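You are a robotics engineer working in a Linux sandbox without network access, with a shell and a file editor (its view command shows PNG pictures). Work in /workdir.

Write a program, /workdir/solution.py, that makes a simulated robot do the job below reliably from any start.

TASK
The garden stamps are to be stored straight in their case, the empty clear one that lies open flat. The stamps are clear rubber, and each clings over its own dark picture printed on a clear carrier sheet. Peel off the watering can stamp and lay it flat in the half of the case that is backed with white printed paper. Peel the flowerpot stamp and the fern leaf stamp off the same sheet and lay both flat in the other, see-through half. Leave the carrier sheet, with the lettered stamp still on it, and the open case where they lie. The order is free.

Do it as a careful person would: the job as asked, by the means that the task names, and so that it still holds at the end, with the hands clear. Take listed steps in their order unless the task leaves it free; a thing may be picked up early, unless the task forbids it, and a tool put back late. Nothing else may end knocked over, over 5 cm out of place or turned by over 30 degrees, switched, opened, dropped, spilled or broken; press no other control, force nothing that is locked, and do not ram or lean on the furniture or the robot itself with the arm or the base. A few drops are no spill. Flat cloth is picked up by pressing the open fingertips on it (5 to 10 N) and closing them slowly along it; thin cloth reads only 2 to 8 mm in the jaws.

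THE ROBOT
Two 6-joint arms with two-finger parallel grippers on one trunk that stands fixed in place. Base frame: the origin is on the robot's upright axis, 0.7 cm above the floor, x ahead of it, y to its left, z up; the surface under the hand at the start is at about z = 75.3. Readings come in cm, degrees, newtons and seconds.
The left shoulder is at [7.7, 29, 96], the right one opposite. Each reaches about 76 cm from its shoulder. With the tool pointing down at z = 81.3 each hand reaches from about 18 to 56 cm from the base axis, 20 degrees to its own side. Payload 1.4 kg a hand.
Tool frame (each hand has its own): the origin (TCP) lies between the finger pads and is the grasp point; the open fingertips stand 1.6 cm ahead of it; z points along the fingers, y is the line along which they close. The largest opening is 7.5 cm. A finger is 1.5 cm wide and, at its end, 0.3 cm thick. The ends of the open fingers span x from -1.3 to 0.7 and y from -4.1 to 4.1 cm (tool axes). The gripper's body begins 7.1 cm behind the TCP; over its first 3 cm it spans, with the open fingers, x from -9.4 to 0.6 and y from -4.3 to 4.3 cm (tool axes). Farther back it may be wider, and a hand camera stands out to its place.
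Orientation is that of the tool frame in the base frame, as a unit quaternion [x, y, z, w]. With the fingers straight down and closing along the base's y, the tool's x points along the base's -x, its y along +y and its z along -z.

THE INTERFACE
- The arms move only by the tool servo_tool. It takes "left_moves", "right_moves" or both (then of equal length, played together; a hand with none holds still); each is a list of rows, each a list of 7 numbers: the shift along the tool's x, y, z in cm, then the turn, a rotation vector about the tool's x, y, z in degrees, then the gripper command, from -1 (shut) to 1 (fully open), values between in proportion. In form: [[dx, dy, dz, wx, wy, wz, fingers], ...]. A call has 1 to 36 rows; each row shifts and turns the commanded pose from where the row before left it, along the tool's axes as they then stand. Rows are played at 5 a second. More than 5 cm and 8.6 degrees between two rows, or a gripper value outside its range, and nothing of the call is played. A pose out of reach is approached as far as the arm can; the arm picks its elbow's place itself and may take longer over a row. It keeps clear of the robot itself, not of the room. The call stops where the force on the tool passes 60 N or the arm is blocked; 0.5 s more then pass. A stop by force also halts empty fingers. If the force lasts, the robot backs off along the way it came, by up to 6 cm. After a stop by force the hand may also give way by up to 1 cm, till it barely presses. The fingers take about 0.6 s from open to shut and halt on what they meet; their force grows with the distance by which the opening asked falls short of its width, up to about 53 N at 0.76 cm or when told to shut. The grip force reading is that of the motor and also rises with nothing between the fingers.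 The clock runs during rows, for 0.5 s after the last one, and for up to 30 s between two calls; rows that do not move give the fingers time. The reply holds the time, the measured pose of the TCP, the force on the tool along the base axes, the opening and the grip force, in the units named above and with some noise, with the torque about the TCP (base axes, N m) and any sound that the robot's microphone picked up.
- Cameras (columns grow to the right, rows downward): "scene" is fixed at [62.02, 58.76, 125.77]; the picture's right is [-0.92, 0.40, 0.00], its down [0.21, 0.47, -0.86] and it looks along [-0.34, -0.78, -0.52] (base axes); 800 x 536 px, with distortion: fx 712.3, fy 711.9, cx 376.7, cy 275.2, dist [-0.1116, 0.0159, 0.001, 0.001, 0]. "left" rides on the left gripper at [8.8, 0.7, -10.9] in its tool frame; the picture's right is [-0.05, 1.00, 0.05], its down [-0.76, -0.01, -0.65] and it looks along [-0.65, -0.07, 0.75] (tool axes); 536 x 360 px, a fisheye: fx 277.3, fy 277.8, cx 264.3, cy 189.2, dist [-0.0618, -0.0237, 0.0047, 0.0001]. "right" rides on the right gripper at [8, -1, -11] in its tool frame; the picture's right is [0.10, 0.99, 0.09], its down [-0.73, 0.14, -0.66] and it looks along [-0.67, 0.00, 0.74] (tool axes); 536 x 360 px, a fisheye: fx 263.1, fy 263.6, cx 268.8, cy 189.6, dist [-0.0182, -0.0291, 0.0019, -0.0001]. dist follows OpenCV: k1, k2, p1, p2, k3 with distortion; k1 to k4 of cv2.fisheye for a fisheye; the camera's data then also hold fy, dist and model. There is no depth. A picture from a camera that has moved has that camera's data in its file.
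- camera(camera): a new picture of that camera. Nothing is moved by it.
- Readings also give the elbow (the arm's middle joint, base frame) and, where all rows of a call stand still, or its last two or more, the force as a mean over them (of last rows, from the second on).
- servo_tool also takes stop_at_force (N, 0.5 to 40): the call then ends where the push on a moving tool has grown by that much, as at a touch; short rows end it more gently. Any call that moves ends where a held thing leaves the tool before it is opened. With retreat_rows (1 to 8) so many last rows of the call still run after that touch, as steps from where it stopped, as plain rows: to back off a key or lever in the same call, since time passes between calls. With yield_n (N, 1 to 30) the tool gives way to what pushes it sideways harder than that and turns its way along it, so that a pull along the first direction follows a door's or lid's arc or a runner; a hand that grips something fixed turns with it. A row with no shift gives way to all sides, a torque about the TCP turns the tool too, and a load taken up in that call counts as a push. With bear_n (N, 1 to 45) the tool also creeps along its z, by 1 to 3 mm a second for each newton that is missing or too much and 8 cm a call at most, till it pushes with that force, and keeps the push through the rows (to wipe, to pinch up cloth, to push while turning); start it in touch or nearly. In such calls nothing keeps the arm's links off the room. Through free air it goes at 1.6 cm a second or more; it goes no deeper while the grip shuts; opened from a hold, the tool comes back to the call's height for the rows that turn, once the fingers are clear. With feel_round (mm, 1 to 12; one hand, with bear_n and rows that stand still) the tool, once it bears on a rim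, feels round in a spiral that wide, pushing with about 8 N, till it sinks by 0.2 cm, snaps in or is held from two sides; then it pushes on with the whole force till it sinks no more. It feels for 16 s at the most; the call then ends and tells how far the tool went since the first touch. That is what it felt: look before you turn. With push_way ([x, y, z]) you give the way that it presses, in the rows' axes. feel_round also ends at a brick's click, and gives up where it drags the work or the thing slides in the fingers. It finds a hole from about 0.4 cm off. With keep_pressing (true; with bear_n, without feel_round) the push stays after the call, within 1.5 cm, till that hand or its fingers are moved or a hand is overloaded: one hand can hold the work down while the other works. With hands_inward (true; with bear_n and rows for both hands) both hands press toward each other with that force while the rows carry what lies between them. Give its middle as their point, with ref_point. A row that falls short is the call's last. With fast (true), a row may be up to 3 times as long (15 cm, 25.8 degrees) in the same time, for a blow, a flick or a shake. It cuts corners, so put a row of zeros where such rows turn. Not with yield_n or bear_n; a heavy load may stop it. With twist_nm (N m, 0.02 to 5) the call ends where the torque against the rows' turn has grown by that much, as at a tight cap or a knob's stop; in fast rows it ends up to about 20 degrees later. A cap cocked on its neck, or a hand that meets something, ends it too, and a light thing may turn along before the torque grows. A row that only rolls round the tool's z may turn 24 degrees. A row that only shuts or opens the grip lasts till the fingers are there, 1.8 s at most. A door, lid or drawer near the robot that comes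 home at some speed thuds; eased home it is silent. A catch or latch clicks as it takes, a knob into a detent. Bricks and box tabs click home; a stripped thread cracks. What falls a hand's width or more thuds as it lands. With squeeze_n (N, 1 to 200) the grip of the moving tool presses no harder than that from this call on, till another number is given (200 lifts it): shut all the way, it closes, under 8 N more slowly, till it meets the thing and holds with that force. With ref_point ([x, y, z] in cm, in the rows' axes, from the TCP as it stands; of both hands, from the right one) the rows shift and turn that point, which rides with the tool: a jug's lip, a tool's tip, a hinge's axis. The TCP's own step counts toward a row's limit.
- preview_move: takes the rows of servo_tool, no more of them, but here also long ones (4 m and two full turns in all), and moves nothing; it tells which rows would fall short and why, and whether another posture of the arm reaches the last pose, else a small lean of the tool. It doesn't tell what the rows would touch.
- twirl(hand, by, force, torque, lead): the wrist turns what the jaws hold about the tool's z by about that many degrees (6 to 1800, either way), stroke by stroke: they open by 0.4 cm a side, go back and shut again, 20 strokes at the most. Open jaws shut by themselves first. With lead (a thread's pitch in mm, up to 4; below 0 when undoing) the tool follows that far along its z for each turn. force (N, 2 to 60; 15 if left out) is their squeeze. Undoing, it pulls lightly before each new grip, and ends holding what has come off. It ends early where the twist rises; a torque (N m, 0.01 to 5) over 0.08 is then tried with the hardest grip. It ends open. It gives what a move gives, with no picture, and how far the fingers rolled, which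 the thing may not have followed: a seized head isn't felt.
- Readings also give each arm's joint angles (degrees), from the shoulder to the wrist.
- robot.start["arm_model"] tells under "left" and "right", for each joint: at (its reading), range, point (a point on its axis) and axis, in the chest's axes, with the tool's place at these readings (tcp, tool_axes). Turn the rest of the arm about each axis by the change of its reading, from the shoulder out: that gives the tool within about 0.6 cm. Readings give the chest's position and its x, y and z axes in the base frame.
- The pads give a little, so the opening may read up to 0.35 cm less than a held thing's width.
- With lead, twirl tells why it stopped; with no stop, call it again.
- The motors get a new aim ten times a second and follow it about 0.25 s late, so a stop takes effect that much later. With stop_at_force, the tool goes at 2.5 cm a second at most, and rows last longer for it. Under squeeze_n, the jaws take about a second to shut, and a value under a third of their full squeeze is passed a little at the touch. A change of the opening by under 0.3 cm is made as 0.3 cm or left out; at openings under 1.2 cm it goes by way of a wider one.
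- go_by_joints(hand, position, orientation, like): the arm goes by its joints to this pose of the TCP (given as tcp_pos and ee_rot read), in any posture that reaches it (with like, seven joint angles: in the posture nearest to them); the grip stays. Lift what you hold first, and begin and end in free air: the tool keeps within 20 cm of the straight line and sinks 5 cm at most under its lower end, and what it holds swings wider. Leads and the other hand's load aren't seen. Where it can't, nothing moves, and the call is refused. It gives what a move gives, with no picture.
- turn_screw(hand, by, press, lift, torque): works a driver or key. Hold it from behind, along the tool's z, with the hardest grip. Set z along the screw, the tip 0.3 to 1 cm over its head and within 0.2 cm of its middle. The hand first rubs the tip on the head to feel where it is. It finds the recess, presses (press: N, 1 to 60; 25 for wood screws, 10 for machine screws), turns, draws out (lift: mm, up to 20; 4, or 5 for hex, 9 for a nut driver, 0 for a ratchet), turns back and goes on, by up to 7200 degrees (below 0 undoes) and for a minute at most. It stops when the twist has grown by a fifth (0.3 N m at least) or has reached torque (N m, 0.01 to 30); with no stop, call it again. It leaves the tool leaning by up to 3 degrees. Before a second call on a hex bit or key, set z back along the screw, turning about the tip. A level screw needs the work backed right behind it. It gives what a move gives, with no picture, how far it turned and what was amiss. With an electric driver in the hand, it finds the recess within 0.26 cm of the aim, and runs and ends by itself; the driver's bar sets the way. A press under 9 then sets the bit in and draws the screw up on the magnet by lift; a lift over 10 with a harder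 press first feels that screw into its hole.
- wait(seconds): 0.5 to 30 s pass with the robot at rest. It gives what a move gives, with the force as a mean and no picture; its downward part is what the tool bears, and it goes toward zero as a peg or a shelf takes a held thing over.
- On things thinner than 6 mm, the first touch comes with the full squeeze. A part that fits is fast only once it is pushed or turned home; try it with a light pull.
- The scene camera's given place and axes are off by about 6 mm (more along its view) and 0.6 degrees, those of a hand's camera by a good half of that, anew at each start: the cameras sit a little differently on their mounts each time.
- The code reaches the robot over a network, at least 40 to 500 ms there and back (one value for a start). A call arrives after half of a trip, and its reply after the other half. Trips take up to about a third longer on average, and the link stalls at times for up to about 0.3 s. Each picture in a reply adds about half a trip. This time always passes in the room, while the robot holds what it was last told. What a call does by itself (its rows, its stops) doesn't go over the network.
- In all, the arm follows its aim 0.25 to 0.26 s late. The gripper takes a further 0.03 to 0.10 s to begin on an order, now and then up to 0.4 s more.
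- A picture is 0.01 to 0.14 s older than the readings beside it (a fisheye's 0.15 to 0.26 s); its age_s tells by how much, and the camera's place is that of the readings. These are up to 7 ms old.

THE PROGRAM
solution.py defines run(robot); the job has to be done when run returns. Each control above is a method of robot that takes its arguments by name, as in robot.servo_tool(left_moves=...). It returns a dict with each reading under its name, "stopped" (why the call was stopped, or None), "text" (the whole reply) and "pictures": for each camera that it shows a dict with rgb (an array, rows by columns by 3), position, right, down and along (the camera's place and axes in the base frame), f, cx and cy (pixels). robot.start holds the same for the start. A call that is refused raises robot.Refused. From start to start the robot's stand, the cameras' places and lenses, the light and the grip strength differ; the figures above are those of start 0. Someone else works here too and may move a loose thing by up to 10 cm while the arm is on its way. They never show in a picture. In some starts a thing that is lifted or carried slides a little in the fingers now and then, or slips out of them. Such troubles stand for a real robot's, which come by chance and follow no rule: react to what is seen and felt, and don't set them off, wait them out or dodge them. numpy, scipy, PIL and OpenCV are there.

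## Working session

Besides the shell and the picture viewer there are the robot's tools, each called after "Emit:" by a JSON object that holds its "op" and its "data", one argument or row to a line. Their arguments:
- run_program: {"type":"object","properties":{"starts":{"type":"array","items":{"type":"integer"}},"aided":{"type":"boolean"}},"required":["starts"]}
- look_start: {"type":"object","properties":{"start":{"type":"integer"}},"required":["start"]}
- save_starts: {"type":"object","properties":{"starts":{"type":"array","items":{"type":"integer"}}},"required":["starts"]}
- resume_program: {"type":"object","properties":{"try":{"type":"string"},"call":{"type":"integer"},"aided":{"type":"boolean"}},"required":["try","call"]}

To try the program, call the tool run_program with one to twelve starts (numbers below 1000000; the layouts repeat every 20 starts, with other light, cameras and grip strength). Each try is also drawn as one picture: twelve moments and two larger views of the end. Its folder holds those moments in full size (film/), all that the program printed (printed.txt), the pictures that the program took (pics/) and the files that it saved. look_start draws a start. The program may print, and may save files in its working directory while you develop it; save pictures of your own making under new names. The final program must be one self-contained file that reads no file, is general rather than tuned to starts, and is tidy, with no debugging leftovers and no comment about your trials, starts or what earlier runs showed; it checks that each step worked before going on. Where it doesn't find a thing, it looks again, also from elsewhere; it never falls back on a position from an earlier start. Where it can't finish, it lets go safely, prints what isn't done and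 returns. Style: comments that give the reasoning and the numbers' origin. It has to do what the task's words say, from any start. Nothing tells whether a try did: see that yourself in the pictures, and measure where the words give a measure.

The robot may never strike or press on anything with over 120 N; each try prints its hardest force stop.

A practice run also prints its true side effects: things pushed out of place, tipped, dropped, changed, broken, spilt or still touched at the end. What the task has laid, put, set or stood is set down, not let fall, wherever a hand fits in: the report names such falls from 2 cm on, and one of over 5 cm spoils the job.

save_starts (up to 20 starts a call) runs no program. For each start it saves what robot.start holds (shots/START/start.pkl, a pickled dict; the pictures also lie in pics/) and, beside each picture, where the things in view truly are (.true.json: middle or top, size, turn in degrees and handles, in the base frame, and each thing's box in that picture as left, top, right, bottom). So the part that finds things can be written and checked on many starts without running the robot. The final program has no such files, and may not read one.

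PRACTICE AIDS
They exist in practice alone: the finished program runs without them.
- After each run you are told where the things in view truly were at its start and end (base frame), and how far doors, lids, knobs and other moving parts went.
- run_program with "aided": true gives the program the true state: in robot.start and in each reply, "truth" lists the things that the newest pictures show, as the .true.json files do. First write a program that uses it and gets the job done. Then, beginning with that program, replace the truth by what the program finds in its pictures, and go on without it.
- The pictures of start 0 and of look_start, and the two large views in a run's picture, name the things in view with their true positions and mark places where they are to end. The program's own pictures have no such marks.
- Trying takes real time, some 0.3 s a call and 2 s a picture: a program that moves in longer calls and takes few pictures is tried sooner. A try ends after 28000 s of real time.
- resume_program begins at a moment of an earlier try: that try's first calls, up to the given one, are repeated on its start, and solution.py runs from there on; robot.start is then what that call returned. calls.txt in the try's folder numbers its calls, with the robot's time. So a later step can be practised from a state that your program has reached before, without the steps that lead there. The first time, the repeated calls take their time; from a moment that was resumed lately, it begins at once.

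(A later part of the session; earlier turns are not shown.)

```bash
cd /workdir && cat src/e_job.py
```

```text
# ------------------------------------------------------------------------------ the job

HOVER = 4.5  # the nib's height for aiming, from which even a far leaning hand sees the sheet well
CARRY = 3    # a stamp droops by up to 2 cm and has to clear the 0.7 cm rim; a lost one falls little
LEAN = 14    # at least this much, so that the nib is surely the fingers' lowest point
PRESS = 6    # N on the sheet while the jaws close, or they ride up over the 3 mm of rubber
ATTEMPTS = 12  # a failed one shifts the sheet by only some millimetres, so there may be many
SHEET_MATCH = 0.6  # least scores that count as found: midway between those of the
CASE_MATCH = 0.5   # things themselves and those of the best look-alikes on the desk
STAMP_MATCH = 0.5
MARGIN = 0.1       # by this much more, a score is trusted without a second look


class Find(NamedTuple):
    score: float
    place: np.ndarray  # a stamp's pose in the frame of the sheet, or else of the case
    on_sheet: bool


class Grip(NamedTuple):
    cost: float      # of much lean, a turned wrist, little room for a finger, and pinching crosswise
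    nib: np.ndarray  # where the nib lands, in the stamp's frame
    opening: float
    width: float     # of the stamp between the jaws


def home_of(stamp):
    return Find(1, pose([*stamp.home, 0]), True)


def at_home(stamp, find):
    """Whether the stamp is on its print, as nearly as the search tells; it may take the fern's stem for its tip."""
    return find.on_sheet and norm(find.place[:2, 3] - stamp.home) < 0.4 and abs(find.place[0, 1]) < 0.12


def in_its_tray(stamp, find):
    """Whether all of the stamp lies on its tray's floor, clear of the rim by what the search may be out."""
    points = grid(4, 4, CELL)
    x, y, _ = apply(find.place, points[stamp.outline(points[..., 0], points[..., 1]) < RUBBER_MARGIN]).T
    return not find.on_sheet and box(x, y - stamp.spot[1], *TRAY_HALF).max() < -0.3


def peeling_strokes(arm, stamp, foot, attempt):
    """Aims that work a pinched stamp loose, ever harder. `foot` is where the nib stands.

    A straight pull would lift sheet and mat along with the stamp. So the fingertips keep holding
    the sheet down and prise an edge of the stamp up against it.
    """
    heading = turn([0, 0, yaw_of(foot)])
    if stamp.slim:
        # Rolling onto one fingertip raises the other end, which yields at 50 to 100 N cm. The square
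        # stem slips less than the round tip; the light press keeps the arm from leaping at the release.
        for side in (1, -1) if attempt % 3 == 2 else (-1, 1):
            for moment in range(30, 131, 10):
                yield arm.straining(foot, (0, 0, -PRESS / 3), heading @ [side * moment, 0, 0])
    else:  # rocking on the nib bends the pinched edge up; it yields at 7 to 10 degrees
        for tip in (7, 0, 8, 0, 10, 0, 12, 0):
            yield arm.straining(pose(foot[:3, 3], turn(heading @ [0, -tip, 0]) @ foot[:3, :3]), (0, 0, -PRESS))


class Job:
    """`sheet` and `case` are their poses as last seen; `finds` holds where each stamp was last seen."""

    def __init__(self, robot):
        self.robot, self.hands = robot, []
        self.hands += [Hand(robot, side, self.hands) for side in ('left', 'right')]
        self.sheet = self.case = None
        self.finds = {stamp: home_of(stamp) for stamp in STAMPS}
        self.calibrated, self.working = [], None

    # -- finding things

    def park(self, hand):
        """Up, then aside: out of the other hand's way and out of the scene camera's view of the work."""
        rest = stance([30, 28 if hand.side == 'left' else -28, 92], 0, LEAN)
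        if hand.read[2, 3] < rest[2, 3] - 6:
            hand.nudge([-2, 0, 5])
        if norm(hand.read[:3, 3] - rest[:3, 3]) > 3:
            hand.bring(rest, rest=1)

    def read_desk(self, view, camera):
        """Searches a whole picture for the sheet and the case. Returns whether it showed each."""
        desk = pose([45, 0, 76])  # the middle of what the arms reach, at about the desk's height
        for _, guess in search_sheet(view, inv(desk) @ camera, 30, range(0, 360, 8))[:3]:
            match, fitted = fit_sheet(view, inv(desk @ guess) @ camera, tilt_known=not view.fisheye)
            if match > SHEET_MATCH:
                sheet = camera @ inv(fitted)
                self.sheet = level(sheet[:3, 3], yaw_of(sheet))
                desk[2, 3] = sheet[2, 3]
                break
        rough = desk @ search_case(view, inv(desk) @ camera, 30, range(0, 360, 6))[1]
        score, correction = search_case(view, inv(rough) @ camera, 2, range(-3, 4))
        if score > CASE_MATCH:
            self.case = rough @ correction
        return np.array([match > SHEET_MATCH, score > CASE_MATCH])

    def look_over_desk(self):
        """Finds the sheet and the case with the scene camera, or failing that with the hands' cameras."""
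        for hand in self.hands:
            self.park(hand)
        view = View(self.robot.camera(camera='scene')['pictures']['scene'])
        seen = self.read_desk(view, view.pose)
        for hand in sorted(self.hands, key=lambda hand: bool(hand.load)):
            if seen.all():
                return
            for x in (32, 40, 48):
                hand.bring(stance([x, 5 if hand.side == 'left' else -5, 90], 0, LEAN), rest=2)
                seen |= self.read_desk(hand.look(), hand.camera)
            self.park(hand)
        if not seen.all():
            raise Trouble('the carrier sheet or the open case is nowhere to be seen')

    def fix_sheet(self, hand, camera):
        """Fixes the sheet's pose against this hand's readings, from its camera's pose in the sheet's frame.

        The sheet lies level, so a tilt that it seems to have is the reading's error.
        """
        nib = camera @ inv(hand.mount)
        heading = turn([0, 0, yaw_of(hand.read) - yaw_of(nib)])
        self.sheet = pose(hand.read[:3, 3] - heading @ nib[:3, 3], heading)
        self.case[2, 3] = self.sheet[2, 3]  # the trays' floors are level with the sheet
        hand.twist = hand.read[:3, :3].T @ heading @ nib[:3, :3]

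    def sight_sheet(self, hand, reach=5, yaws=(-6, 0, 6)):
        """Fixes the sheet's pose anew. Returns the view and its camera in the sheet's frame, or None."""
        view = hand.look()
        match, camera = locate_sheet(view, inv(self.sheet) @ hand.camera, reach, yaws)
        if match < SHEET_MATCH:
            return None
        self.fix_sheet(hand, camera)
        return view, camera

    def sight_case(self, hand):
        """Fixes the case's pose anew. Returns the view and its camera in the case's frame, or None."""
        view = hand.look()
        # The case tells little about the camera's height and tilt; the sheet does, if it is in view.
        match, camera = locate_sheet(view, inv(self.sheet) @ hand.camera, 5, (-6, 0, 6))
        if match > SHEET_MATCH + 2 * MARGIN:
            self.fix_sheet(hand, camera)
        score, found = search_case(view, inv(self.case) @ hand.camera, 12, range(-36, 37, 3))
        if score < CASE_MATCH:
            return None
        self.case = self.case @ found
        return view, inv(self.case) @ hand.camera

    def survey_sheet(self, hand, stamp):
        """Looks from high over the sheet, where the fingertips show against the plain mat beyond it."""
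        for _ in range(4):
            behind_tips = apply(self.sheet, [0, stamp.home[1] / 2, 0]) + [10, 0, 0]
            for lean in range(20, 42, 2):
                target = stance(behind_tips, 0, lean)
                to_camera = target[:3, :3] @ hand.given_mount[:3, 3]
                target = pose(9 * to_camera / to_camera[2]) @ target
                if hand.arm.reaches(hand.as_read(target)):
                    break
            hand.opening = WIDE_OPEN
            hand.go(target, rest=2)
            if hand not in self.calibrated:
                self.calibrate(hand)
            before = self.sheet
            if not self.sight_sheet(hand, 12, range(-36, 37, 6)):  # someone may have moved it by 10 cm
                self.look_over_desk()
            elif norm((self.sheet - before)[:3, 3]) < 4:
                return
        raise Trouble('the hand\'s camera does not find the carrier sheet')

    def calibrate(self, hand):
        """The fingertips lie up to 1 cm from where the camera's data put them, so they are measured."""
        fits = []
        for way in ([0, 2, 1.5], [0, -4, 0], [0, 2, -1.5]):
            fits.append(fit_fingers(hand.look(), hand.given_mount, hand.width))
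            if len(fits) == 1 and fits[0][0] < 0.1:  # more than this means clutter behind the tips
                break
            hand.nudge(way, rest=2)
        hand.mount = min(fits, key=lambda fit: fit[0])[1]
        self.calibrated.append(hand)

    def frame_of(self, find):
        return (self.sheet if find.on_sheet else self.case) @ find.place

    def others(self, stamp, frame=np.eye(4)):
        """Pose, in `frame`, and shape of all that stands out from the surface besides `stamp`."""
        things = [(self.sheet, lettering), (self.case, case_walls)]
        things += [(self.frame_of(find), other.outline) for other, find in self.finds.items() if other is not stamp]
        return [(inv(frame) @ place, shape) for place, shape in things]

    def seek_at(self, hand, stamp, centre):
        """Looks down at `centre` (case's frame) for the stamp."""
        for _ in range(3):
            place = apply(self.case, [*centre, 6])
            hand.opening = WIDE_OPEN
            hand.float_to(stance(place, 0, hand.lean_at(place, 0, 4, otherwise=40)))
            on_sheet = box(*centre, *CASE_HALF) > 0
            sight = self.sight_sheet(hand) if on_sheet else self.sight_case(hand)
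            if not sight:
                self.look_over_desk()
                continue
            sheet = inv(self.case) @ self.sheet
            score, found = search_stamp(stamp, sight[0], inv(self.case) @ hand.camera, centre, sheet,
                                        self.others(stamp, self.case))
            # A find well beyond the case's rim takes another look, as the other landmark will guide the hand.
            centre = found[:2, 3]
            if score < STAMP_MATCH or box(*centre, *CASE_HALF) * (1 if on_sheet else -1) > -1:
                return Find(score, inv(sheet) @ found if on_sheet else found, on_sheet)
        return self.finds[stamp]._replace(score=0)

    def seek(self, hand, stamp, laid):
        """Looks for the stamp where it should be, then along the way between its print and its tray.

        If it shows nowhere, the answer is the place where it was last seen, with a score of 0.
        """
        home, last = ((inv(self.case) @ self.frame_of(find))[:2, 3] for find in (home_of(stamp), self.finds[stamp]))
        spot = np.array(stamp.spot)
        centres = [spot, spot + (-1.5, 2)] if laid else [last - (1, 0)]
        best = self.finds[stamp]._replace(score=0)
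        for centre in centres + [home + share * (spot - home) for share in (0.1, 0.3, 0.55, 0.8, 1.1)]:
            find = self.seek_at(hand, stamp, centre)
            if find.score > max(best.score, STAMP_MATCH):
                best = find
            if best.score > STAMP_MATCH + MARGIN:
                break
        return best

    # -- handling

    def plan_grips(self, hand, stamp, shift=0, slack=1):
        """The ways in which this hand can pinch the stamp where it lies.

        Each fingertip lands up to `slack` from the stamp, but no nearer to another thing than to it.
        A crosswise pinch doesn't tell whether the stamp clings, so in a tray it might drag the case.
        """
        find = self.finds[stamp]
        frame, gaps = self.frame_of(find), np.arange(0.15, slack + 0.01, 0.05)
        for quarter in (0, 1, 2, 3) if find.on_sheet else (0, 2):
            yaw, width = (yaw_of(frame) + 90 * quarter + 180) % 360 - 180, stamp.widths[quarter % 2]
            jaws = level(frame[:3, 3], yaw) @ pose([stamp.grip + shift, 0, 0])
            lean = hand.lean_at(jaws[:3, 3], yaw, LEAN) if abs(yaw) < 120 else None
            if lean is None:
                continue
            rooms = [np.minimum(gaps, clearance(apply(jaws, np.outer(width / 2 + gaps + 0.3, (0, side, 0))),
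                                                self.others(stamp))) for side in (1, -1)]
            left, right = gaps[np.argmax(rooms, axis=1)]
            cramped = max(0.3 - np.max(rooms, axis=1).min(), 0)
            # The leaning fingertip meets the rubber with a V whose middle lies ahead of the nib.
            ahead = 0.08 / np.tan(np.radians(2 * max(lean, 4))) if stamp.slim else 0
            target = stance(apply(jaws, [-ahead, (left - right) / 2, 0]), yaw, lean)
            cost = abs(lean - LEAN) + abs(yaw) / 4 + 100 * cramped + 40 * (quarter % 2)
            yield Grip(cost, inv(frame) @ target, width + left + right, width)

    def choose_hand(self, stamp):
        """Readies the hand with the best grip; between equals, the one that is there already."""
        costs = {hand: min((grip.cost for grip in self.plan_grips(hand, stamp)), default=np.inf) for hand in self.hands}
        hand, other = sorted(self.hands, key=lambda hand: costs[hand] + norm((hand.read - self.sheet)[:3, 3]) / 50)
        if hand is not self.working:
            self.park(other)
            self.survey_sheet(hand, stamp)
            self.working = hand
        return hand

    def hover(self, hand, stamp, shift, slack):
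        """Brings the open fingers over the stamp. Returns the grip that they are set for."""
        find = self.finds[stamp]
        for _ in range(5):
            grip = min(self.plan_grips(hand, stamp, shift, slack), key=lambda grip: grip.cost, default=None)
            if grip is None:
                raise Trouble('it lies out of reach')
            target, hand.opening = self.frame_of(find) @ grip.nib, grip.opening
            hand.float_to(raised(target, HOVER), squeeze_n=200)
            if not (self.sight_sheet(hand) if find.on_sheet else self.sight_case(hand)):
                self.look_over_desk()
                self.survey_sheet(hand, stamp)
            elif norm((self.frame_of(find) @ grip.nib - target)[:3, 3]) < 1:
                return grip
        raise Trouble('the hand\'s camera loses it close by')

    def stand_on(self, hand, stamp, shift, slack):
        """Sets the open fingertips down round the stamp, anew if they miss, and presses them on.

        Returns the grip, and the sights of the sheet on the way down. They are needed because the
        readings' error changes by up to 0.13 cm for each cm of height.
        """
        def target():
            if find.on_sheet:
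                view = hand.look()
                match, camera = fit_sheet(view, inv(self.sheet) @ hand.camera)
                if match > SHEET_MATCH:
                    sights.append((view, camera))
                if match > SHEET_MATCH + MARGIN:  # the last views of a far leaning hand are too flat
                    self.fix_sheet(hand, camera)
            return self.frame_of(find) @ grip.nib

        find, grip, sights = self.finds[stamp], self.hover(hand, stamp, shift, slack), []
        for tries_left in range(4, -1, -1):
            miss = hand.touch_down(target)
            along, across, _ = abs(turn([0, 0, -yaw_of(hand.nib)]) @ miss)
            if (along < (0.15 if stamp.slim else 0.2) and across < 0.3) or not tries_left:
                break
            hand.lift_off()
            hand.nudge([*-miss[:2], 3], pace=0.3)
            if not hand.can_work_at(self.frame_of(find) @ grip.nib):  # it takes more lean than it seemed to
                grip = self.hover(hand, stamp, shift, slack)
        hand.bring(hand.arm.straining(hand.read, (0, 0, -PRESS)), pace=0.3)
        return grip, sights

    def pinch(self, hand, stamp, attempt):
        """Closes till the stamp is squeezed or, if it is loose, arches and holds by its spring.

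        Jaws that hit the rubber fast or hard climb over it, most of all over the fern's points.
        So they close in the gripper's smallest steps, and try another squeeze after a failure.
        """
        # At the narrowest, an arched stamp springs against the jaws but doesn't fold over yet.
        narrowest, squeeze = (0.63 * hand.load, 12) if stamp.slim else (hand.load - 0.8, (30, 45, 20)[attempt % 3])
        for opening in np.arange(narrowest, hand.opening - 0.3, 0.32)[::-1]:
            hand.set_fingers(opening, squeeze_n=squeeze)
            if hand.resisted and hand.width - opening > 0.15 + squeeze / JAW_STIFFNESS:
                break

    def work_loose(self, hand, stamp, attempt):
        """Works at the pinched stamp till it gives way between the jaws."""
        foot = hand.read
        for aim in peeling_strokes(hand.arm, stamp, foot, attempt):
            hand.send(aim, pace=0.4, swing=1.5, rest=7 if stamp.slim else 0)  # given time, it yields to less
            if not hand.resisted:
                break
        if stamp.slim:  # back on both tips, so that neither rides over the loose fern
            hand.bring(hand.arm.straining(foot, (0, 0, -PRESS / 2)), pace=0.4, swing=1.5)
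            self.pinch(hand, stamp, attempt)

    def take_hold(self, hand, stamp, attempt):
        """Pinches the stamp and works it loose. Returns the sights of the sheet on the way down.

        While it holds fast, the grip is shifted: the fern's points are only 0.4 cm wide and may lie
        to either side, and the others yield the sooner the nearer to the edge they are pinched.
        """
        for shift in (0, -0.3, 0.3) if stamp.slim else (0, -0.15, -0.3):
            # After a failed attempt the stamp's place is less certain, so the jaws open wider.
            grip, sights = self.stand_on(hand, stamp, shift, 1.0 if attempt else 0.6)
            hand.load, square = grip.width, grip.width - 0.15  # any narrower, and the jaws are on a slope
            self.pinch(hand, stamp, attempt)
            well_held = hand.resisted and hand.width > square
            if well_held:
                self.work_loose(hand, stamp, attempt)
            if not hand.resisted or grip.width != stamp.widths[0]:  # crosswise, even a loose stamp stays flat
                return sights
            slipped = well_held and hand.width < square
            self.let_go(hand)
            if slipped:
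                raise Setback('it has slipped, and may lie elsewhere now')
        raise Setback('it holds fast')

    def let_go(self, hand):
        """Opens just clear of the surface: fingers that opened while pressing would shove it."""
        if hand.resisted:  # what still clings would take the sheet up with it
            hand.set_fingers(hand.width + 0.3)
        hand.lift_off()
        hand.set_fingers(min(hand.load + 1.4, WIDE_OPEN), rest=2, squeeze_n=200)
        hand.load = None
        hand.nudge([0, 0, HOVER], pace=0.8)

    def put_back(self, hand):
        """Sets down whatever the jaws may hold, right where they are."""
        below = pose([*hand.nib[:2, 3], self.sheet[2, 3]], hand.nib[:3, :3])
        hand.touch_down(lambda: below)
        self.let_go(hand)

    def came_away(self, hand, stamp, sights):
        """Whether the raised hand has parted the stamp from the sheet, as far as its camera can tell."""
        view = hand.look()
        match, camera = locate_sheet(view, inv(self.sheet) @ hand.camera, 5, (-6, 0, 6))
        if match < SHEET_MATCH:
            return not hand.resisted
        if hand.resisted and (camera @ inv(hand.mount))[2, 3] < 1:  # the sheet has come up with it
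            return False
        self.fix_sheet(hand, camera)
        if not (sights and at_home(stamp, self.finds[stamp])):
            return True
        return print_is_bare(stamp, min(sights, key=lambda sight: norm((sight[1] - camera)[:3, 3])), (view, camera))

    def lift(self, hand, stamp, attempt):
        """Peels the stamp off what it lies on; it clings anew wherever it is pressed onto plastic."""
        sights = self.take_hold(hand, stamp, attempt)
        foot = hand.nib
        hand.lift_off()
        hand.go(raised(foot, CARRY), pace=0.6, rest=2)
        if self.finds[stamp].on_sheet and not self.came_away(hand, stamp, sights):
            self.put_back(hand)
            raise Setback('it stays on the sheet')

    def lay_down(self, hand, stamp):
        """Carries the stamp low to its tray, sets it on the floor there and pats it flat."""
        held_lean = min(np.degrees(np.arccos(-hand.nib[2, 2])), 26)  # or the camera would meet the case's rim

        def over(x, height):
            place, yaw = apply(self.case, [x, stamp.spot[1], 0]), (yaw_of(self.case) + 45) % 90 - 45
            return raised(stance(place, yaw, hand.lean_at(place, yaw, held_lean, otherwise=held_lean)), height)

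        for _ in range(3):
            before = self.case.copy()
            hand.float_to(over(2, CARRY), pace=1.5)  # from here the camera sees most of the case
            if not self.sight_case(hand):
                self.look_over_desk()
            elif norm((self.case - before)[:2, 3]) < 3:
                break
        # Coming down backward trails a drooping stamp out flat instead of standing it on end.
        target = over(stamp.spot[0], 0)
        hand.go(pose([2, 0, CARRY]) @ target, pace=1.5)
        hand.go(raised(target, 2), pace=0.5)
        hand.touch_down(lambda: target)
        foot = hand.nib
        self.let_go(hand)
        # The pinched part tends to stay arched till it is touched from above.
        hand.set_fingers(0.6, rest=3)
        hand.touch_down(lambda: pose([0.3, 0, 0.3]) @ foot)
        hand.lift_off()
        hand.nudge([0, 0, HOVER], pace=0.8)

    def store(self, stamp):
        """Brings one stamp into its tray, following it up wherever it gets to."""
        if self.sheet is None or self.case is None:
            self.look_over_desk()
        for attempt in range(ATTEMPTS):
            hand, lifted = self.choose_hand(stamp), False
            try:
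                self.lift(hand, stamp, attempt)
                lifted = True
                self.lay_down(hand, stamp)
            except HeldUp:
                self.withdraw()
            except Setback:
                pass
            find = self.seek(hand, stamp, lifted)
            if not find.score and not self.finds[stamp].score:
                raise Trouble('it is nowhere to be seen')
            self.finds[stamp] = find._replace(place=home_of(stamp).place) if at_home(stamp, find) else find
            if in_its_tray(stamp, find):
                return
        raise Trouble('it does not stay in the fingers')

    def withdraw(self):
        """Leaves both hands empty and clear of the work, as far as they can move."""
        for hand in self.hands:
            try:
                if hand.load:
                    self.put_back(hand)
                self.park(hand)
            except (Trouble, self.robot.Refused) as trouble:
                print(f'Not done: clearing the {hand.side} hand away, because {trouble}.')


def run(robot):
    job = Job(robot)
    for stamp in STAMPS:
        try:
            job.store(stamp)
        except (Trouble, robot.Refused, np.linalg.LinAlgError, cv2.error) as trouble:
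            print(f'Not done: the {stamp.name} stamp, because {trouble}.')
            job.withdraw()
    job.withdraw()
```

```bash
cd /workdir && cat src/a_geometry.py src/b_things.py
```

```text
"""Peels three clear rubber stamps off their carrier sheet and lays them flat in the open case.

The arms' readings are out by a centimetre and several degrees, but a pinch has to be right to
2 mm. So a hand steers by its own camera, with the sheet's dark prints as the landmark. For each
stamp it stands its fingertips on the sheet, pinches, prises the stamp loose, checks that the print
is bare, sets the stamp down in its tray, pats it flat and checks that it lies there. A stamp that
gets lost on the way is sought and picked up again.

Lengths are in cm, angles in degrees, forces in N. Poses are 4 x 4 matrices.
"""
from typing import Callable, NamedTuple

import cv2
import numpy as np
from numpy.linalg import inv, norm
from scipy.optimize import least_squares, lsq_linear
from scipy.spatial.transform import Rotation


class Trouble(Exception):
    """A step can't go on; the text says why."""


class Setback(Trouble):
    """One attempt at a stamp has failed."""


class HeldUp(Trouble):
    """The robot has stopped a move."""


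# ------------------------------------------------------------------------------ geometry

def turn(vector):
    return Rotation.from_rotvec(vector, degrees=True).as_matrix()


def turn_vector(matrix):
    return Rotation.from_matrix(matrix).as_rotvec(degrees=True)


def pose(position=(0, 0, 0), rotation=np.eye(3)):
    result = np.eye(4)
    result[:3, :3], result[:3, 3] = rotation, position
    return result


def level(position, yaw):
    return pose(position, turn([0, 0, yaw]))


def yaw_of(frame):
    return np.degrees(np.arctan2(-frame[0, 1], frame[1, 1]))


def raised(frame, height):
    return pose([0, 0, height]) @ frame


def apply(frame, points):
    return np.asarray(points) @ frame[:3, :3].T + frame[:3, 3]


def grid(half_x, half_y, step):
    """Points of the plane z = 0 round the origin; rows run along x, columns along y."""
    rows, columns = round(half_x / step), round(half_y / step)
    x, y = np.mgrid[-rows:rows + 1, -columns:columns + 1] * step
    return np.dstack([x, y, 0 * x])


def blur(image, sigma):
    return cv2.GaussianBlur(np.float32(image), (0, 0), sigma)


def blur_within(image, mask, sigma):
    return blur(image * mask, sigma) / (blur(mask, sigma) + 1e-4)


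def disc(size):
    return cv2.getStructuringElement(cv2.MORPH_ELLIPSE, (size, size))


# ------------------------------------------------------------------- what the things look like
# Shapes are distance functions, negative inside. Their measures are those of the printed
# pictures, the sheet and the case in rectified top views.

def box(x, y, half_x, half_y):
    return np.maximum(abs(x) - half_x, abs(y) - half_y)


def oval(x, y, long, short, degrees):
    c, s = np.cos(np.radians(degrees)), np.sin(np.radians(degrees))
    return (np.hypot((x * c + y * s) / long, (y * c - x * s) / short) - 1) * short


def stroke(x, y, x0, y0, x1, y1, radius):
    dx, dy = x1 - x0, y1 - y0
    t = np.clip(((x - x0) * dx + (y - y0) * dy) / (dx * dx + dy * dy), 0, 1)
    return np.hypot(x - x0 - t * dx, y - y0 - t * dy) - radius


def pot_print(x, y):
    return np.minimum(box(x, y + 0.32, 1.12 + 0.17 * y, 1.03), box(x, y - 1.09, 1.44, 0.29))


def fern_print(x, y):
    leaves = [oval(abs(x) - 0.49, y + 1.83 - 0.7 * i, 0.525, 0.245, 35) for i in range(6)]
    return np.min(leaves + [oval(x, y - 2.1, 0.53, 0.25, 90), box(x, y + 2.3, 0.04, 0.3)], axis=0)


def fern_outline(x, y):
    return np.minimum(fern_print(x, y), box(x, y, 0.85, 1.85))


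def can_outline(x, y):
    spout, rose = stroke(x, y, 1.18, -0.92, 3.25, 1.36, 0.19), oval(x - 3.25, y - 1.36, 0.52, 0.22, -41)
    return np.min([box(x, y, 1.44, 1.53), np.hypot(x + 1.4, y - 0.1) - 0.99, spout, rose], axis=0)


def can_print(x, y):
    heart = oval(abs(x) - 0.12, y - 0.03, 0.58, 0.36, 44)
    hoops = np.minimum(box(x, y + 1.06, 1.44, 0.04), box(x, y - 0.99, 1.44, 0.04))
    inside_handle = np.maximum(np.hypot(x + 1.4, y - 0.1) - 0.78, x + 1.44)
    return np.max([can_outline(x, y), -heart, -hoops, -inside_handle], axis=0)


def lettering(x, y):
    return box(x, y - 0.6, 2.9, 0.9)


def sheet_outline(x, y):
    return box(x, y, *SHEET_HALF)


def sheet_border(x, y):
    """The sheet's glinting edge, and the strips of tape along its two ends."""
    return np.maximum(sheet_outline(x, y), -box(x, y, SHEET_HALF[0], SHEET_HALF[1] - 0.7)) + 0.1


def case_walls(x, y):
    """The rim, and the spine with its hinges."""
    return np.minimum(abs(box(x, y, *CASE_HALF)), box(x, y, CASE_HALF[0], 1.4))


def clearance(points, things):
    """The distance from each point to the nearest of `things`, which are a pose and a shape each."""
    return np.min([shape(*np.moveaxis(apply(inv(frame), points), -1, 0)[:2]) for frame, shape in things], axis=0)


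class Stamp(NamedTuple):
    name: str
    picture: Callable  # its dark print
    outline: Callable  # the print without its holes; the rubber stands out by RUBBER_MARGIN
    home: tuple        # where it clings, in the sheet's frame
    widths: tuple      # of the rubber where the jaws meet it, along its y and along its x
    grip: float        # where along its x it is pinched: a broad stamp peels from near an edge
    slim: bool         # whether the jaws meet it only at two narrow points
    spot: tuple        # where it goes, in the case's frame


RUBBER_MARGIN = 0.12  # half of what the jaws read beyond a print's width
# The case's frame: origin midway between the trays, x along the spine, y toward the white half.
CASE_HALF = (9.35, 14.0)
TRAY_HALF = (9.1, 6.2)
TRAY_Y = 7.45
# The fern needs the finest aim, so it goes last: bare prints are sharper landmarks than covered ones.
# It gets the spot nearest to the robot, where the hand has to tilt it, as it is too narrow to tip over.
STAMPS = [
    Stamp('watering can', can_print, can_outline, (-0.9, 5.0), (3.3, 4.0), -0.75, False, (1.0, TRAY_Y)),
    Stamp('flowerpot', pot_print, pot_print, (-2.2, -5.83), (3.0, 2.5), -0.7, False, (4.0, -TRAY_Y)),
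    Stamp('fern leaf', fern_print, fern_outline, (2.05, -4.43), (5.45, 2.0), 0.0, True, (-1.0, -TRAY_Y)),
]

# The sheet's frame: origin in its middle, x from the pot toward the fern, y toward the can.
SHEET_HALF = (4.6, 8.8)
PIXEL = 0.025  # cm per pixel of the sheet's drawing, finer than any camera sees it
EDGE_ZONE = len(STAMPS) + 1


def draw_sheet():
    """The sheet's log brightness, the zone round each print and its edge, and what is drawn at all."""
    x, y, _ = np.moveaxis(grid(6.5, 10.5, PIXEL), -1, 0)
    prints = [stamp.picture(x - stamp.home[0], y - stamp.home[1]) < 0 for stamp in STAMPS]
    edge = box(x, y, *SHEET_HALF)
    shade = -0.85 * sum(prints) + 0.25 * (abs(edge) < 0.05)  # ink has 0.43 of the mat's brightness, the edge 1.3
    zone = np.uint8(EDGE_ZONE * (abs(edge) < 0.3))
    for number, inked in enumerate(prints, 1):
        zone[cv2.dilate(np.uint8(inked), np.ones((49, 49))) > 0] = number  # 0.6 cm all round
    return blur(shade, 1.5), zone, np.uint8((edge < 0.3) & (lettering(x, y) > 0.2))


SHADE, ZONE, DRAWN = draw_sheet()
SOFT_SHADE = blur(SHADE, 10)


def look_up(drawing, points, how=cv2.INTER_NEAREST):
    at = points[..., 1::-1] / PIXEL + np.array(drawing.shape[::-1]) // 2
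    return cv2.remap(drawing, np.float32(at), None, how)
```

```bash
cd /workdir && cat src/c_vision.py; diff <(cat dev/src_v8/*.py) <(cat src/*.py)
```

```text
# ------------------------------------------------------------------------------ seeing

class View:
    """A picture with its lens. `camera` is always the camera's pose in the frame of the points."""

    def __init__(self, picture):
        rgb = np.float32(picture['rgb']) + 4
        self.grey, self.tint = rgb.mean(axis=2), rgb[..., 0] - rgb[..., 2]
        # In logarithms, contrasts depend neither on the light's strength nor on its colour.
        self.log, self.warmth = np.log(self.grey), np.log(rgb[..., :2].mean(axis=2) / rgb[..., 2])
        axes = np.array([picture['right'], picture['down'], picture['along']]).T
        self.pose = pose(picture['position'], Rotation.from_matrix(axes).as_matrix())
        self.fisheye = picture['model'] == 'fisheye'
        self.dist = np.float64(picture['dist'])
        self.focal = np.array([picture['f'], picture['fy']])
        self.centre = np.array([picture['cx'], picture['cy']])
        rows, columns = self.grey.shape
        self.offsets = np.dstack(np.meshgrid(np.arange(columns), np.arange(rows))) - self.centre
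        # `free` marks the usable pixels; a fisheye's corners are black.
        self.free = np.uint8(norm(self.offsets, axis=2) < (columns / 2 - 15 if self.fisheye else np.inf))

    def pixels(self, points, camera):
        x, y, z = np.moveaxis(apply(inv(camera), points), -1, 0)
        k, r = self.dist, np.hypot(x, y) + 1e-9
        # The lens polynomials fold back far outside the picture, so the angle is capped out there.
        angle = np.minimum(np.arctan2(r, z), 1.3 if self.fisheye else 0.9)
        if self.fisheye:
            s = angle * np.polyval([*k[::-1], 1], angle ** 2) / r
            u, v = x * s, y * s
        else:
            x, y, r2 = x * np.tan(angle) / r, y * np.tan(angle) / r, np.tan(angle) ** 2
            s = np.polyval([k[4], k[1], k[0], 1], r2)
            u = x * s + 2 * k[2] * x * y + k[3] * (r2 + 2 * x * x)
            v = y * s + 2 * k[3] * x * y + k[2] * (r2 + 2 * y * y)
        return np.stack([u, v], axis=-1) * self.focal + self.centre

    def rays(self, window):
        spots = self.offsets[window] / self.focal
        undistort = cv2.fisheye.undistortPoints if self.fisheye else cv2.undistortPoints
        flat = undistort(spots.reshape(-1, 1, 2), np.eye(3), self.dist).reshape(spots.shape)
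        return np.dstack([flat, np.ones(flat.shape[:2])])

    def top_view(self, image, points, camera):
        """`image` at a grid of points, and which of them the picture shows."""
        at = np.float32(self.pixels(points, camera))
        shown = cv2.remap(np.float32(self.free), at, None, cv2.INTER_LINEAR) > 0.99
        return cv2.remap(blur(image, 0.7), at, None, cv2.INTER_LINEAR, borderMode=cv2.BORDER_REPLICATE), shown

    def hide(self, corners, camera):
        """Marks a convex block as in the way. Its edges bend in a fisheye, hence the midpoints."""
        corners = np.asarray(corners)
        points = (corners[:, None] + corners[None]).reshape(-1, 3) / 2
        cv2.fillConvexPoly(self.free, cv2.convexHull(np.int32(self.pixels(points, camera))), 0)


def correlate(image, shown, pattern, window, grain):
    """Normalised correlation of `pattern`, within `window`, with the shown part of `image`.

    `grain` is a contrast too faint to count, which keeps plain surfaces from matching. What is
    hidden lowers the score, so a sliver at the picture's border can't win.
    """
    def total(values, weights):
        kernel = np.float32(weights * window)
        return cv2.filter2D(np.float32(values * shown), -1, kernel, borderType=cv2.BORDER_CONSTANT)

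    pattern = pattern - pattern[window].mean()
    count, first = total(1, 1) + 1, total(image, 1)
    spread = np.maximum(total(image ** 2, 1) - first ** 2 / count, 0) + grain ** 2 * window.sum()
    return (total(image, pattern) - first * total(1, pattern) / count) / np.sqrt(spread) / norm(pattern[window])


def best_places(score, places, around, yaws):
    """The best of `places` for each yaw, best first. `score` maps the turned grid `around` to a score map."""
    found = []
    for yaw in yaws:
        scores = score(around @ turn([0, 0, yaw]))
        best = np.unravel_index(scores.argmax(), scores.shape)
        found.append((float(scores[best]), level(places[best], yaw)))
    return sorted(found, key=lambda item: -item[0])


def search_sheet(view, camera, reach, yaws):
    """Rough poses of the sheet within `reach` of the origin, from its pattern of small dark patches."""
    places = grid(reach + 8, reach + 8, 0.25)
    top, shown = view.top_view(view.log, places, camera)
    # Only patches under 15 pixels (3.7 cm) wide count, and none as darker than ink.
    dark = blur(np.maximum(-cv2.morphologyEx(top, cv2.MORPH_BLACKHAT, np.ones((15, 15))), -0.9) * shown, 1)

    def score(points):
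        window = (box(points[..., 0], points[..., 1], 4.4, 8.2) < 0) & (look_up(DRAWN, points) > 0)
        return correlate(dark, shown, look_up(SOFT_SHADE, points), window, 0.055)

    return best_places(score, places, grid(9, 9, 0.25), yaws)


def fit_sheet(view, camera, tilt_known=False):
    """Refines the camera's pose in the sheet's frame till the drawn sheet covers the seen one.

    Returns the correlation of the prints and the pose. It is a Gauss-Newton fit on band-passed
    pictures, coarse to fine; each zone gets its own contrast, as a stamp pales its print.
    """
    first, match = camera, 0.0
    tilt_weight = 100 if tilt_known else 0.05
    prior = np.diag([0.1, 0.1, 0.1, tilt_weight, tilt_weight, 0.01])  # 1 / (expected error)^2
    for sigma in (6, 3, 1.2) if view.fisheye else (3, 1.2):
        fine = sigma < 2
        outline = np.maximum(view.pixels(grid(5.5, 9.9, 1.1).reshape(-1, 3), camera), 0).astype(int)
        (u0, v0), (u1, v1) = outline.min(axis=0), outline.max(axis=0)
        window = np.s_[v0:v1, u0:u1]
        if min(view.log[window].shape) < 12:
            return 0.0, camera
        rays = view.rays(window)
        for _ in range(8):
            turned = rays @ camera[:3, :3].T
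            hits = camera[:3, 3] + turned * camera[2, 3] / np.maximum(-turned[..., 2:], 0.02)
            valid = look_up(DRAWN, hits) * view.free[window]
            zone = look_up(ZONE, hits) * valid
            use = (zone > 0) & ((zone != EDGE_ZONE) | fine)
            if use.sum() < 300:
                return 0.0, camera
            seen, drawn = (blur_within(image, valid, sigma) - blur_within(image, valid, 3 * sigma)
                           for image in (view.log[window], blur(look_up(SHADE, hits, cv2.INTER_LINEAR), 0.7)))
            slope = np.stack(np.gradient(drawn)[::-1], axis=-1)[use]
            seen, drawn, zone, hits = seen[use], drawn[use], zone[use], hits[use]
            contrast = np.clip(np.bincount(zone, seen * drawn) / (np.bincount(zone, drawn ** 2) + 1e-6), 0.3, 2)[zone]
            drawn, slope = drawn * contrast, slope * contrast[:, None]
            prints = zone != EDGE_ZONE
            match = float(seen[prints] @ drawn[prints] / (norm(seen[prints]) * norm(drawn[prints]) + 1e-9))

            here = view.pixels(hits, camera)
            jacobian = np.stack([((here - view.pixels(hits, pose(d[:3], turn(d[3:])) @ camera)) * slope).sum(axis=1)
                                 for d in 0.01 * np.eye(6)], axis=1) / 0.01
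            misfit = seen - drawn
            # Outliers (glints, shadows) count less, and pixels blurred together count as one.
            weight = 1 / (1 + (misfit / (0.04 if fine else 0.1)) ** 2)
            weight /= 4 * np.pi * sigma ** 2 * max(np.mean(misfit ** 2), 0.02 ** 2)
            moved = camera @ inv(first)
            pull = jacobian.T @ (weight * misfit) - prior @ np.r_[moved[:3, 3], turn_vector(moved[:3, :3])]
            step = np.linalg.solve(jacobian.T @ (jacobian * weight[:, None]) + prior, pull)
            camera = pose(step[:3], turn(step[3:])) @ camera
            if abs(step * [5, 5, 5, 1, 1, 1]).max() < 0.02 * sigma ** 2:
                break
    return match, camera


def locate_sheet(view, camera, reach, yaws):
    """As `fit_sheet`, for a sheet that may lie up to `reach` from where `camera` has it."""
    guesses = []
    for height in (-1.5, 0, 1.5):  # the readings' heights are out by as much
        score, found = search_sheet(view, raised(camera, height), reach, yaws)[0]
        guesses.append((score, inv(found) @ raised(camera, height)))
    return fit_sheet(view, max(guesses, key=lambda guess: guess[0])[1])


def search_case(view, camera, reach, yaws):
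    """Score and pose of the case: white paper beside a bare half with a thin bright rim.

    Both have to match, since loose white card looks like the paper but has no rim next to it.
    """
    places = grid(reach + 15, reach + 15, 0.3)
    top, shown = view.top_view(view.log, places, camera)
    lines = blur(np.minimum(cv2.morphologyEx(top, cv2.MORPH_TOPHAT, np.ones((5, 5))), 0.3), 1)

    def score(points):
        x, y = points[..., 0], points[..., 1]
        rim = box(x, y, *CASE_HALF)
        paper_match = correlate(top - top.mean(), shown, 1.0 * ((rim < 0) & (y > -0.5)), rim < 2, 0.1)
        rim_match = correlate(lines, shown, np.exp(-(rim / 0.5) ** 2), (rim < 2) & (y < -2), 0.01)
        return np.sqrt(np.maximum(paper_match, 0) * np.maximum(rim_match, 0))

    return best_places(score, places, grid(19.5, 19.5, 0.3), yaws)[0]


CELL = 0.1  # cm per pixel of the top views in which rubber is sought


def print_is_bare(stamp, before, now):
    """Whether the stamp's print has darkened against its surroundings: without the rubber it does, by 0.16 to 0.3.

    `before` and `now` are a view and its camera in the sheet's frame each, from about the same place.
    """
    offsets = grid(4.5, 4.5, CELL)
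    places = offsets + [*stamp.home, 0]
    (old, old_shown), (new, shown) = (view.top_view(view.log, places, camera) for view, camera in (before, now))
    x, y, shown = offsets[..., 0], offsets[..., 1], shown & old_shown
    ink = shown & (stamp.picture(x, y) < -0.1)
    blank = shown & (abs(stamp.outline(x, y) - 0.8) < 0.4) & (look_up(SOFT_SHADE, places) > -0.05)
    return ink.any() and np.median((new - old)[blank]) - np.median((new - old)[ink]) > 0.08


def haze_on_mat(view, camera, places, sheet):
    """A top view that is about 1 under rubber and 0 elsewhere, and where it shows the sheet or its mat.

    All mixtures of ink and mat lie on one line of tint against brightness. Rubber lays a beige haze
    over both, which puts them off that line by 4 % of the mat's brightness.
    """
    on_sheet = clearance(places, [(sheet, sheet_outline)]) < 0
    # The blurred brightness is there because cameras render colour less sharply.
    terms = np.dstack([view.grey, blur(view.grey, 2), np.ones_like(view.grey), view.tint])
    samples, shown = view.top_view(terms, apply(sheet, grid(4.2, 7.8, CELL)), camera)
    if shown.mean() < 0.05:
        return np.zeros(on_sheet.shape), np.uint8(on_sheet)
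    samples = bare = samples[shown]
    brightness = np.median(samples[:, 0])
    for _ in range(4):  # fit the line, drop what lies off it, fit again
        weights = np.r_[-np.linalg.lstsq(bare[:, :3], bare[:, 3], rcond=None)[0], 1] / (0.04 * brightness)
        bare = samples[samples @ weights < 0.3]
    haze, top = (view.top_view(image, places, camera)[0] for image in (terms @ weights, view.log))
    like_mat = (abs(blur(top, 1) - np.log(brightness)) < 0.3) & (blur(haze, 2) < 2.5)
    return haze, cv2.morphologyEx(np.uint8(on_sheet | like_mat), cv2.MORPH_OPEN, disc(21))


def glints(top):
    """The thin bright lines of a top view, less those that run straight for 7 cm as wood grain does."""
    lines = blur(np.minimum(cv2.morphologyEx(top, cv2.MORPH_TOPHAT, disc(7)), 0.15), 1)
    long_lines = [cv2.morphologyEx(cv2.dilate(lines, disc(5)), cv2.MORPH_OPEN, np.ones(size))
                  for size in ((71, 1), (1, 71))]
    return np.maximum(lines - np.maximum(*long_lines), 0)


def steps(image, mask):
    """Steps as sharp as the rubber's edge, without the finer grain and the softer shadows."""
    return blur_within(image, mask, 2) - blur_within(image, mask, 9)


def search_stamp(stamp, view, camera, centre, sheet, others):
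    """Score and pose of `stamp` near `centre`; all poses are in the case's frame.

    Clear rubber shows differently on each ground: on the dark desk and in the clear tray by its
    edges, which shine most toward the camera; on the mat and on the white paper by its beige haze.
    Each ground's `grain` is about the cameras' noise in that cue.
    """
    places = grid(9, 9, CELL) + [*centre, 0.15]
    (top, shown), (warmth, _) = (view.top_view(image, places, camera) for image in (view.log, view.warmth))
    shown &= camera[2, 3] > 0.3 * norm(camera[:3, 3] - places, axis=2)  # flatter views smear too much
    shown &= clearance(places, others + [(sheet, sheet_border)]) > 0.45
    haze, like_mat = haze_on_mat(view, camera, places, sheet)
    white_tray = box(places[..., 0], places[..., 1] - TRAY_Y, *TRAY_HALF)
    desk = shown & (white_tray > 0) & (cv2.dilate(like_mat, disc(7)) == 0)
    mat = shown & (white_tray > 0) & (cv2.erode(like_mat, disc(7)) > 0)
    paper = shown & (white_tray < -0.7)
    lines, haze, warmth = glints(top), steps(haze, mat), steps(warmth, paper)
    near = norm(places[..., :2] - centre, axis=2) < 6  # farther out, a stamp isn't wholly in the top view
    toward_camera = (camera[:2, 3] - centre) / norm(camera[:2, 3] - centre)

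    def score(points):
        edge = stamp.outline(points[..., 0], points[..., 1]) - RUBBER_MARGIN
        facing = np.dstack(np.gradient(edge, CELL)) @ toward_camera
        shine = np.exp(-(edge / 0.16) ** 2) * np.clip(0.8 + 1.5 * facing, 0.4, 1)
        window, whole = edge < 0.8, np.ones(edge.shape)
        # A short streak in the wood looks like the facing edge, so the other edges have to show as well.
        all_edges = correlate(lines, desk, shine, window, 0.008)
        other_edges = correlate(lines, desk, shine, window & (facing < 0.7), 0.008)
        matches = [np.minimum(all_edges, other_edges + 0.15),
                   correlate(haze, mat, steps((edge < 0) + shine, whole), window, 0.07),
                   correlate(warmth, paper, steps(edge < 0, whole), window, 0.0012)]
        return near * norm(np.maximum(matches, 0), axis=0)  # the shares of the grounds add up in squares

    # The pot is nearly square. In doubt, a stamp is taken to have kept the way it lay on the sheet.
    found = best_places(score, places, grid(4.8, 4.8, CELL), range(0, 360, 5))
    return max(((match * (0.9 + 0.1 * max(place[:3, 0] @ sheet[:3, 0], 0)), place) for match, place in found),
               key=lambda item: item[0])


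690a691,694
>     def can_work_at(self, target):
>         """Whether the arm has the room to press at `target` and to rise from it."""
>         return all(self.arm.reaches(self.as_read(raised(target, height))) for height in (-1.5, 3.5))
> 
698c702
<             if all(self.arm.reaches(self.as_read(raised(stance(position, yaw, lean), z))) for z in (-1.5, 3.5)):
---
>             if self.can_work_at(stance(position, yaw, lean)):
1010,1011c1014,1015
<     def stand_on(self, hand, find, grip, tolerance):
<         """Sets the open fingertips down for `grip`, anew if they miss it, and presses them on.
---
>     def stand_on(self, hand, stamp, shift, slack):
>         """Sets the open fingertips down round the stamp, anew if they miss, and presses them on.
1013,1014c1017,1018
<         Returns the sights of the sheet on the way down. They are needed because the readings'
<         error changes by up to 0.13 cm for each cm of height.
---
>         Returns the grip, and the sights of the sheet on the way down. They are needed because the
>         readings' error changes by up to 0.13 cm for each cm of height.
1026c1030
<         sights = []
---
>         find, grip, sights = self.finds[stamp], self.hover(hand, stamp, shift, slack), []
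1030c1034
<             if (along < tolerance and across < 0.3) or not tries_left:
---
>             if (along < (0.15 if stamp.slim else 0.2) and across < 0.3) or not tries_left:
1033a1038,1039
>             if not hand.can_work_at(self.frame_of(find) @ grip.nib):  # it takes more lean than it seemed to
>                 grip = self.hover(hand, stamp, shift, slack)
1035c1041
<         return sights
---
>         return grip, sights
1067d1072
<         find = self.finds[stamp]
1070,1072c1075,1076
<             grip = self.hover(hand, stamp, shift, 1.0 if attempt else 0.6)
<             sights = self.stand_on(hand, find, grip, 0.15 if stamp.slim else 0.2)
<             hand.load = grip.width
---
>             grip, sights = self.stand_on(hand, stamp, shift, 1.0 if attempt else 0.6)
>             hand.load, square = grip.width, grip.width - 0.15  # any narrower, and the jaws are on a slope
1074c1078,1079
<             if hand.resisted and hand.width > grip.width - 0.15:  # any less, and the jaws are on a slope
---
>             well_held = hand.resisted and hand.width > square
>             if well_held:
1077a1083
>             slipped = well_held and hand.width < square
1078a1085,1086
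>             if slipped:
>                 raise Setback('it has slipped, and may lie elsewhere now')
```

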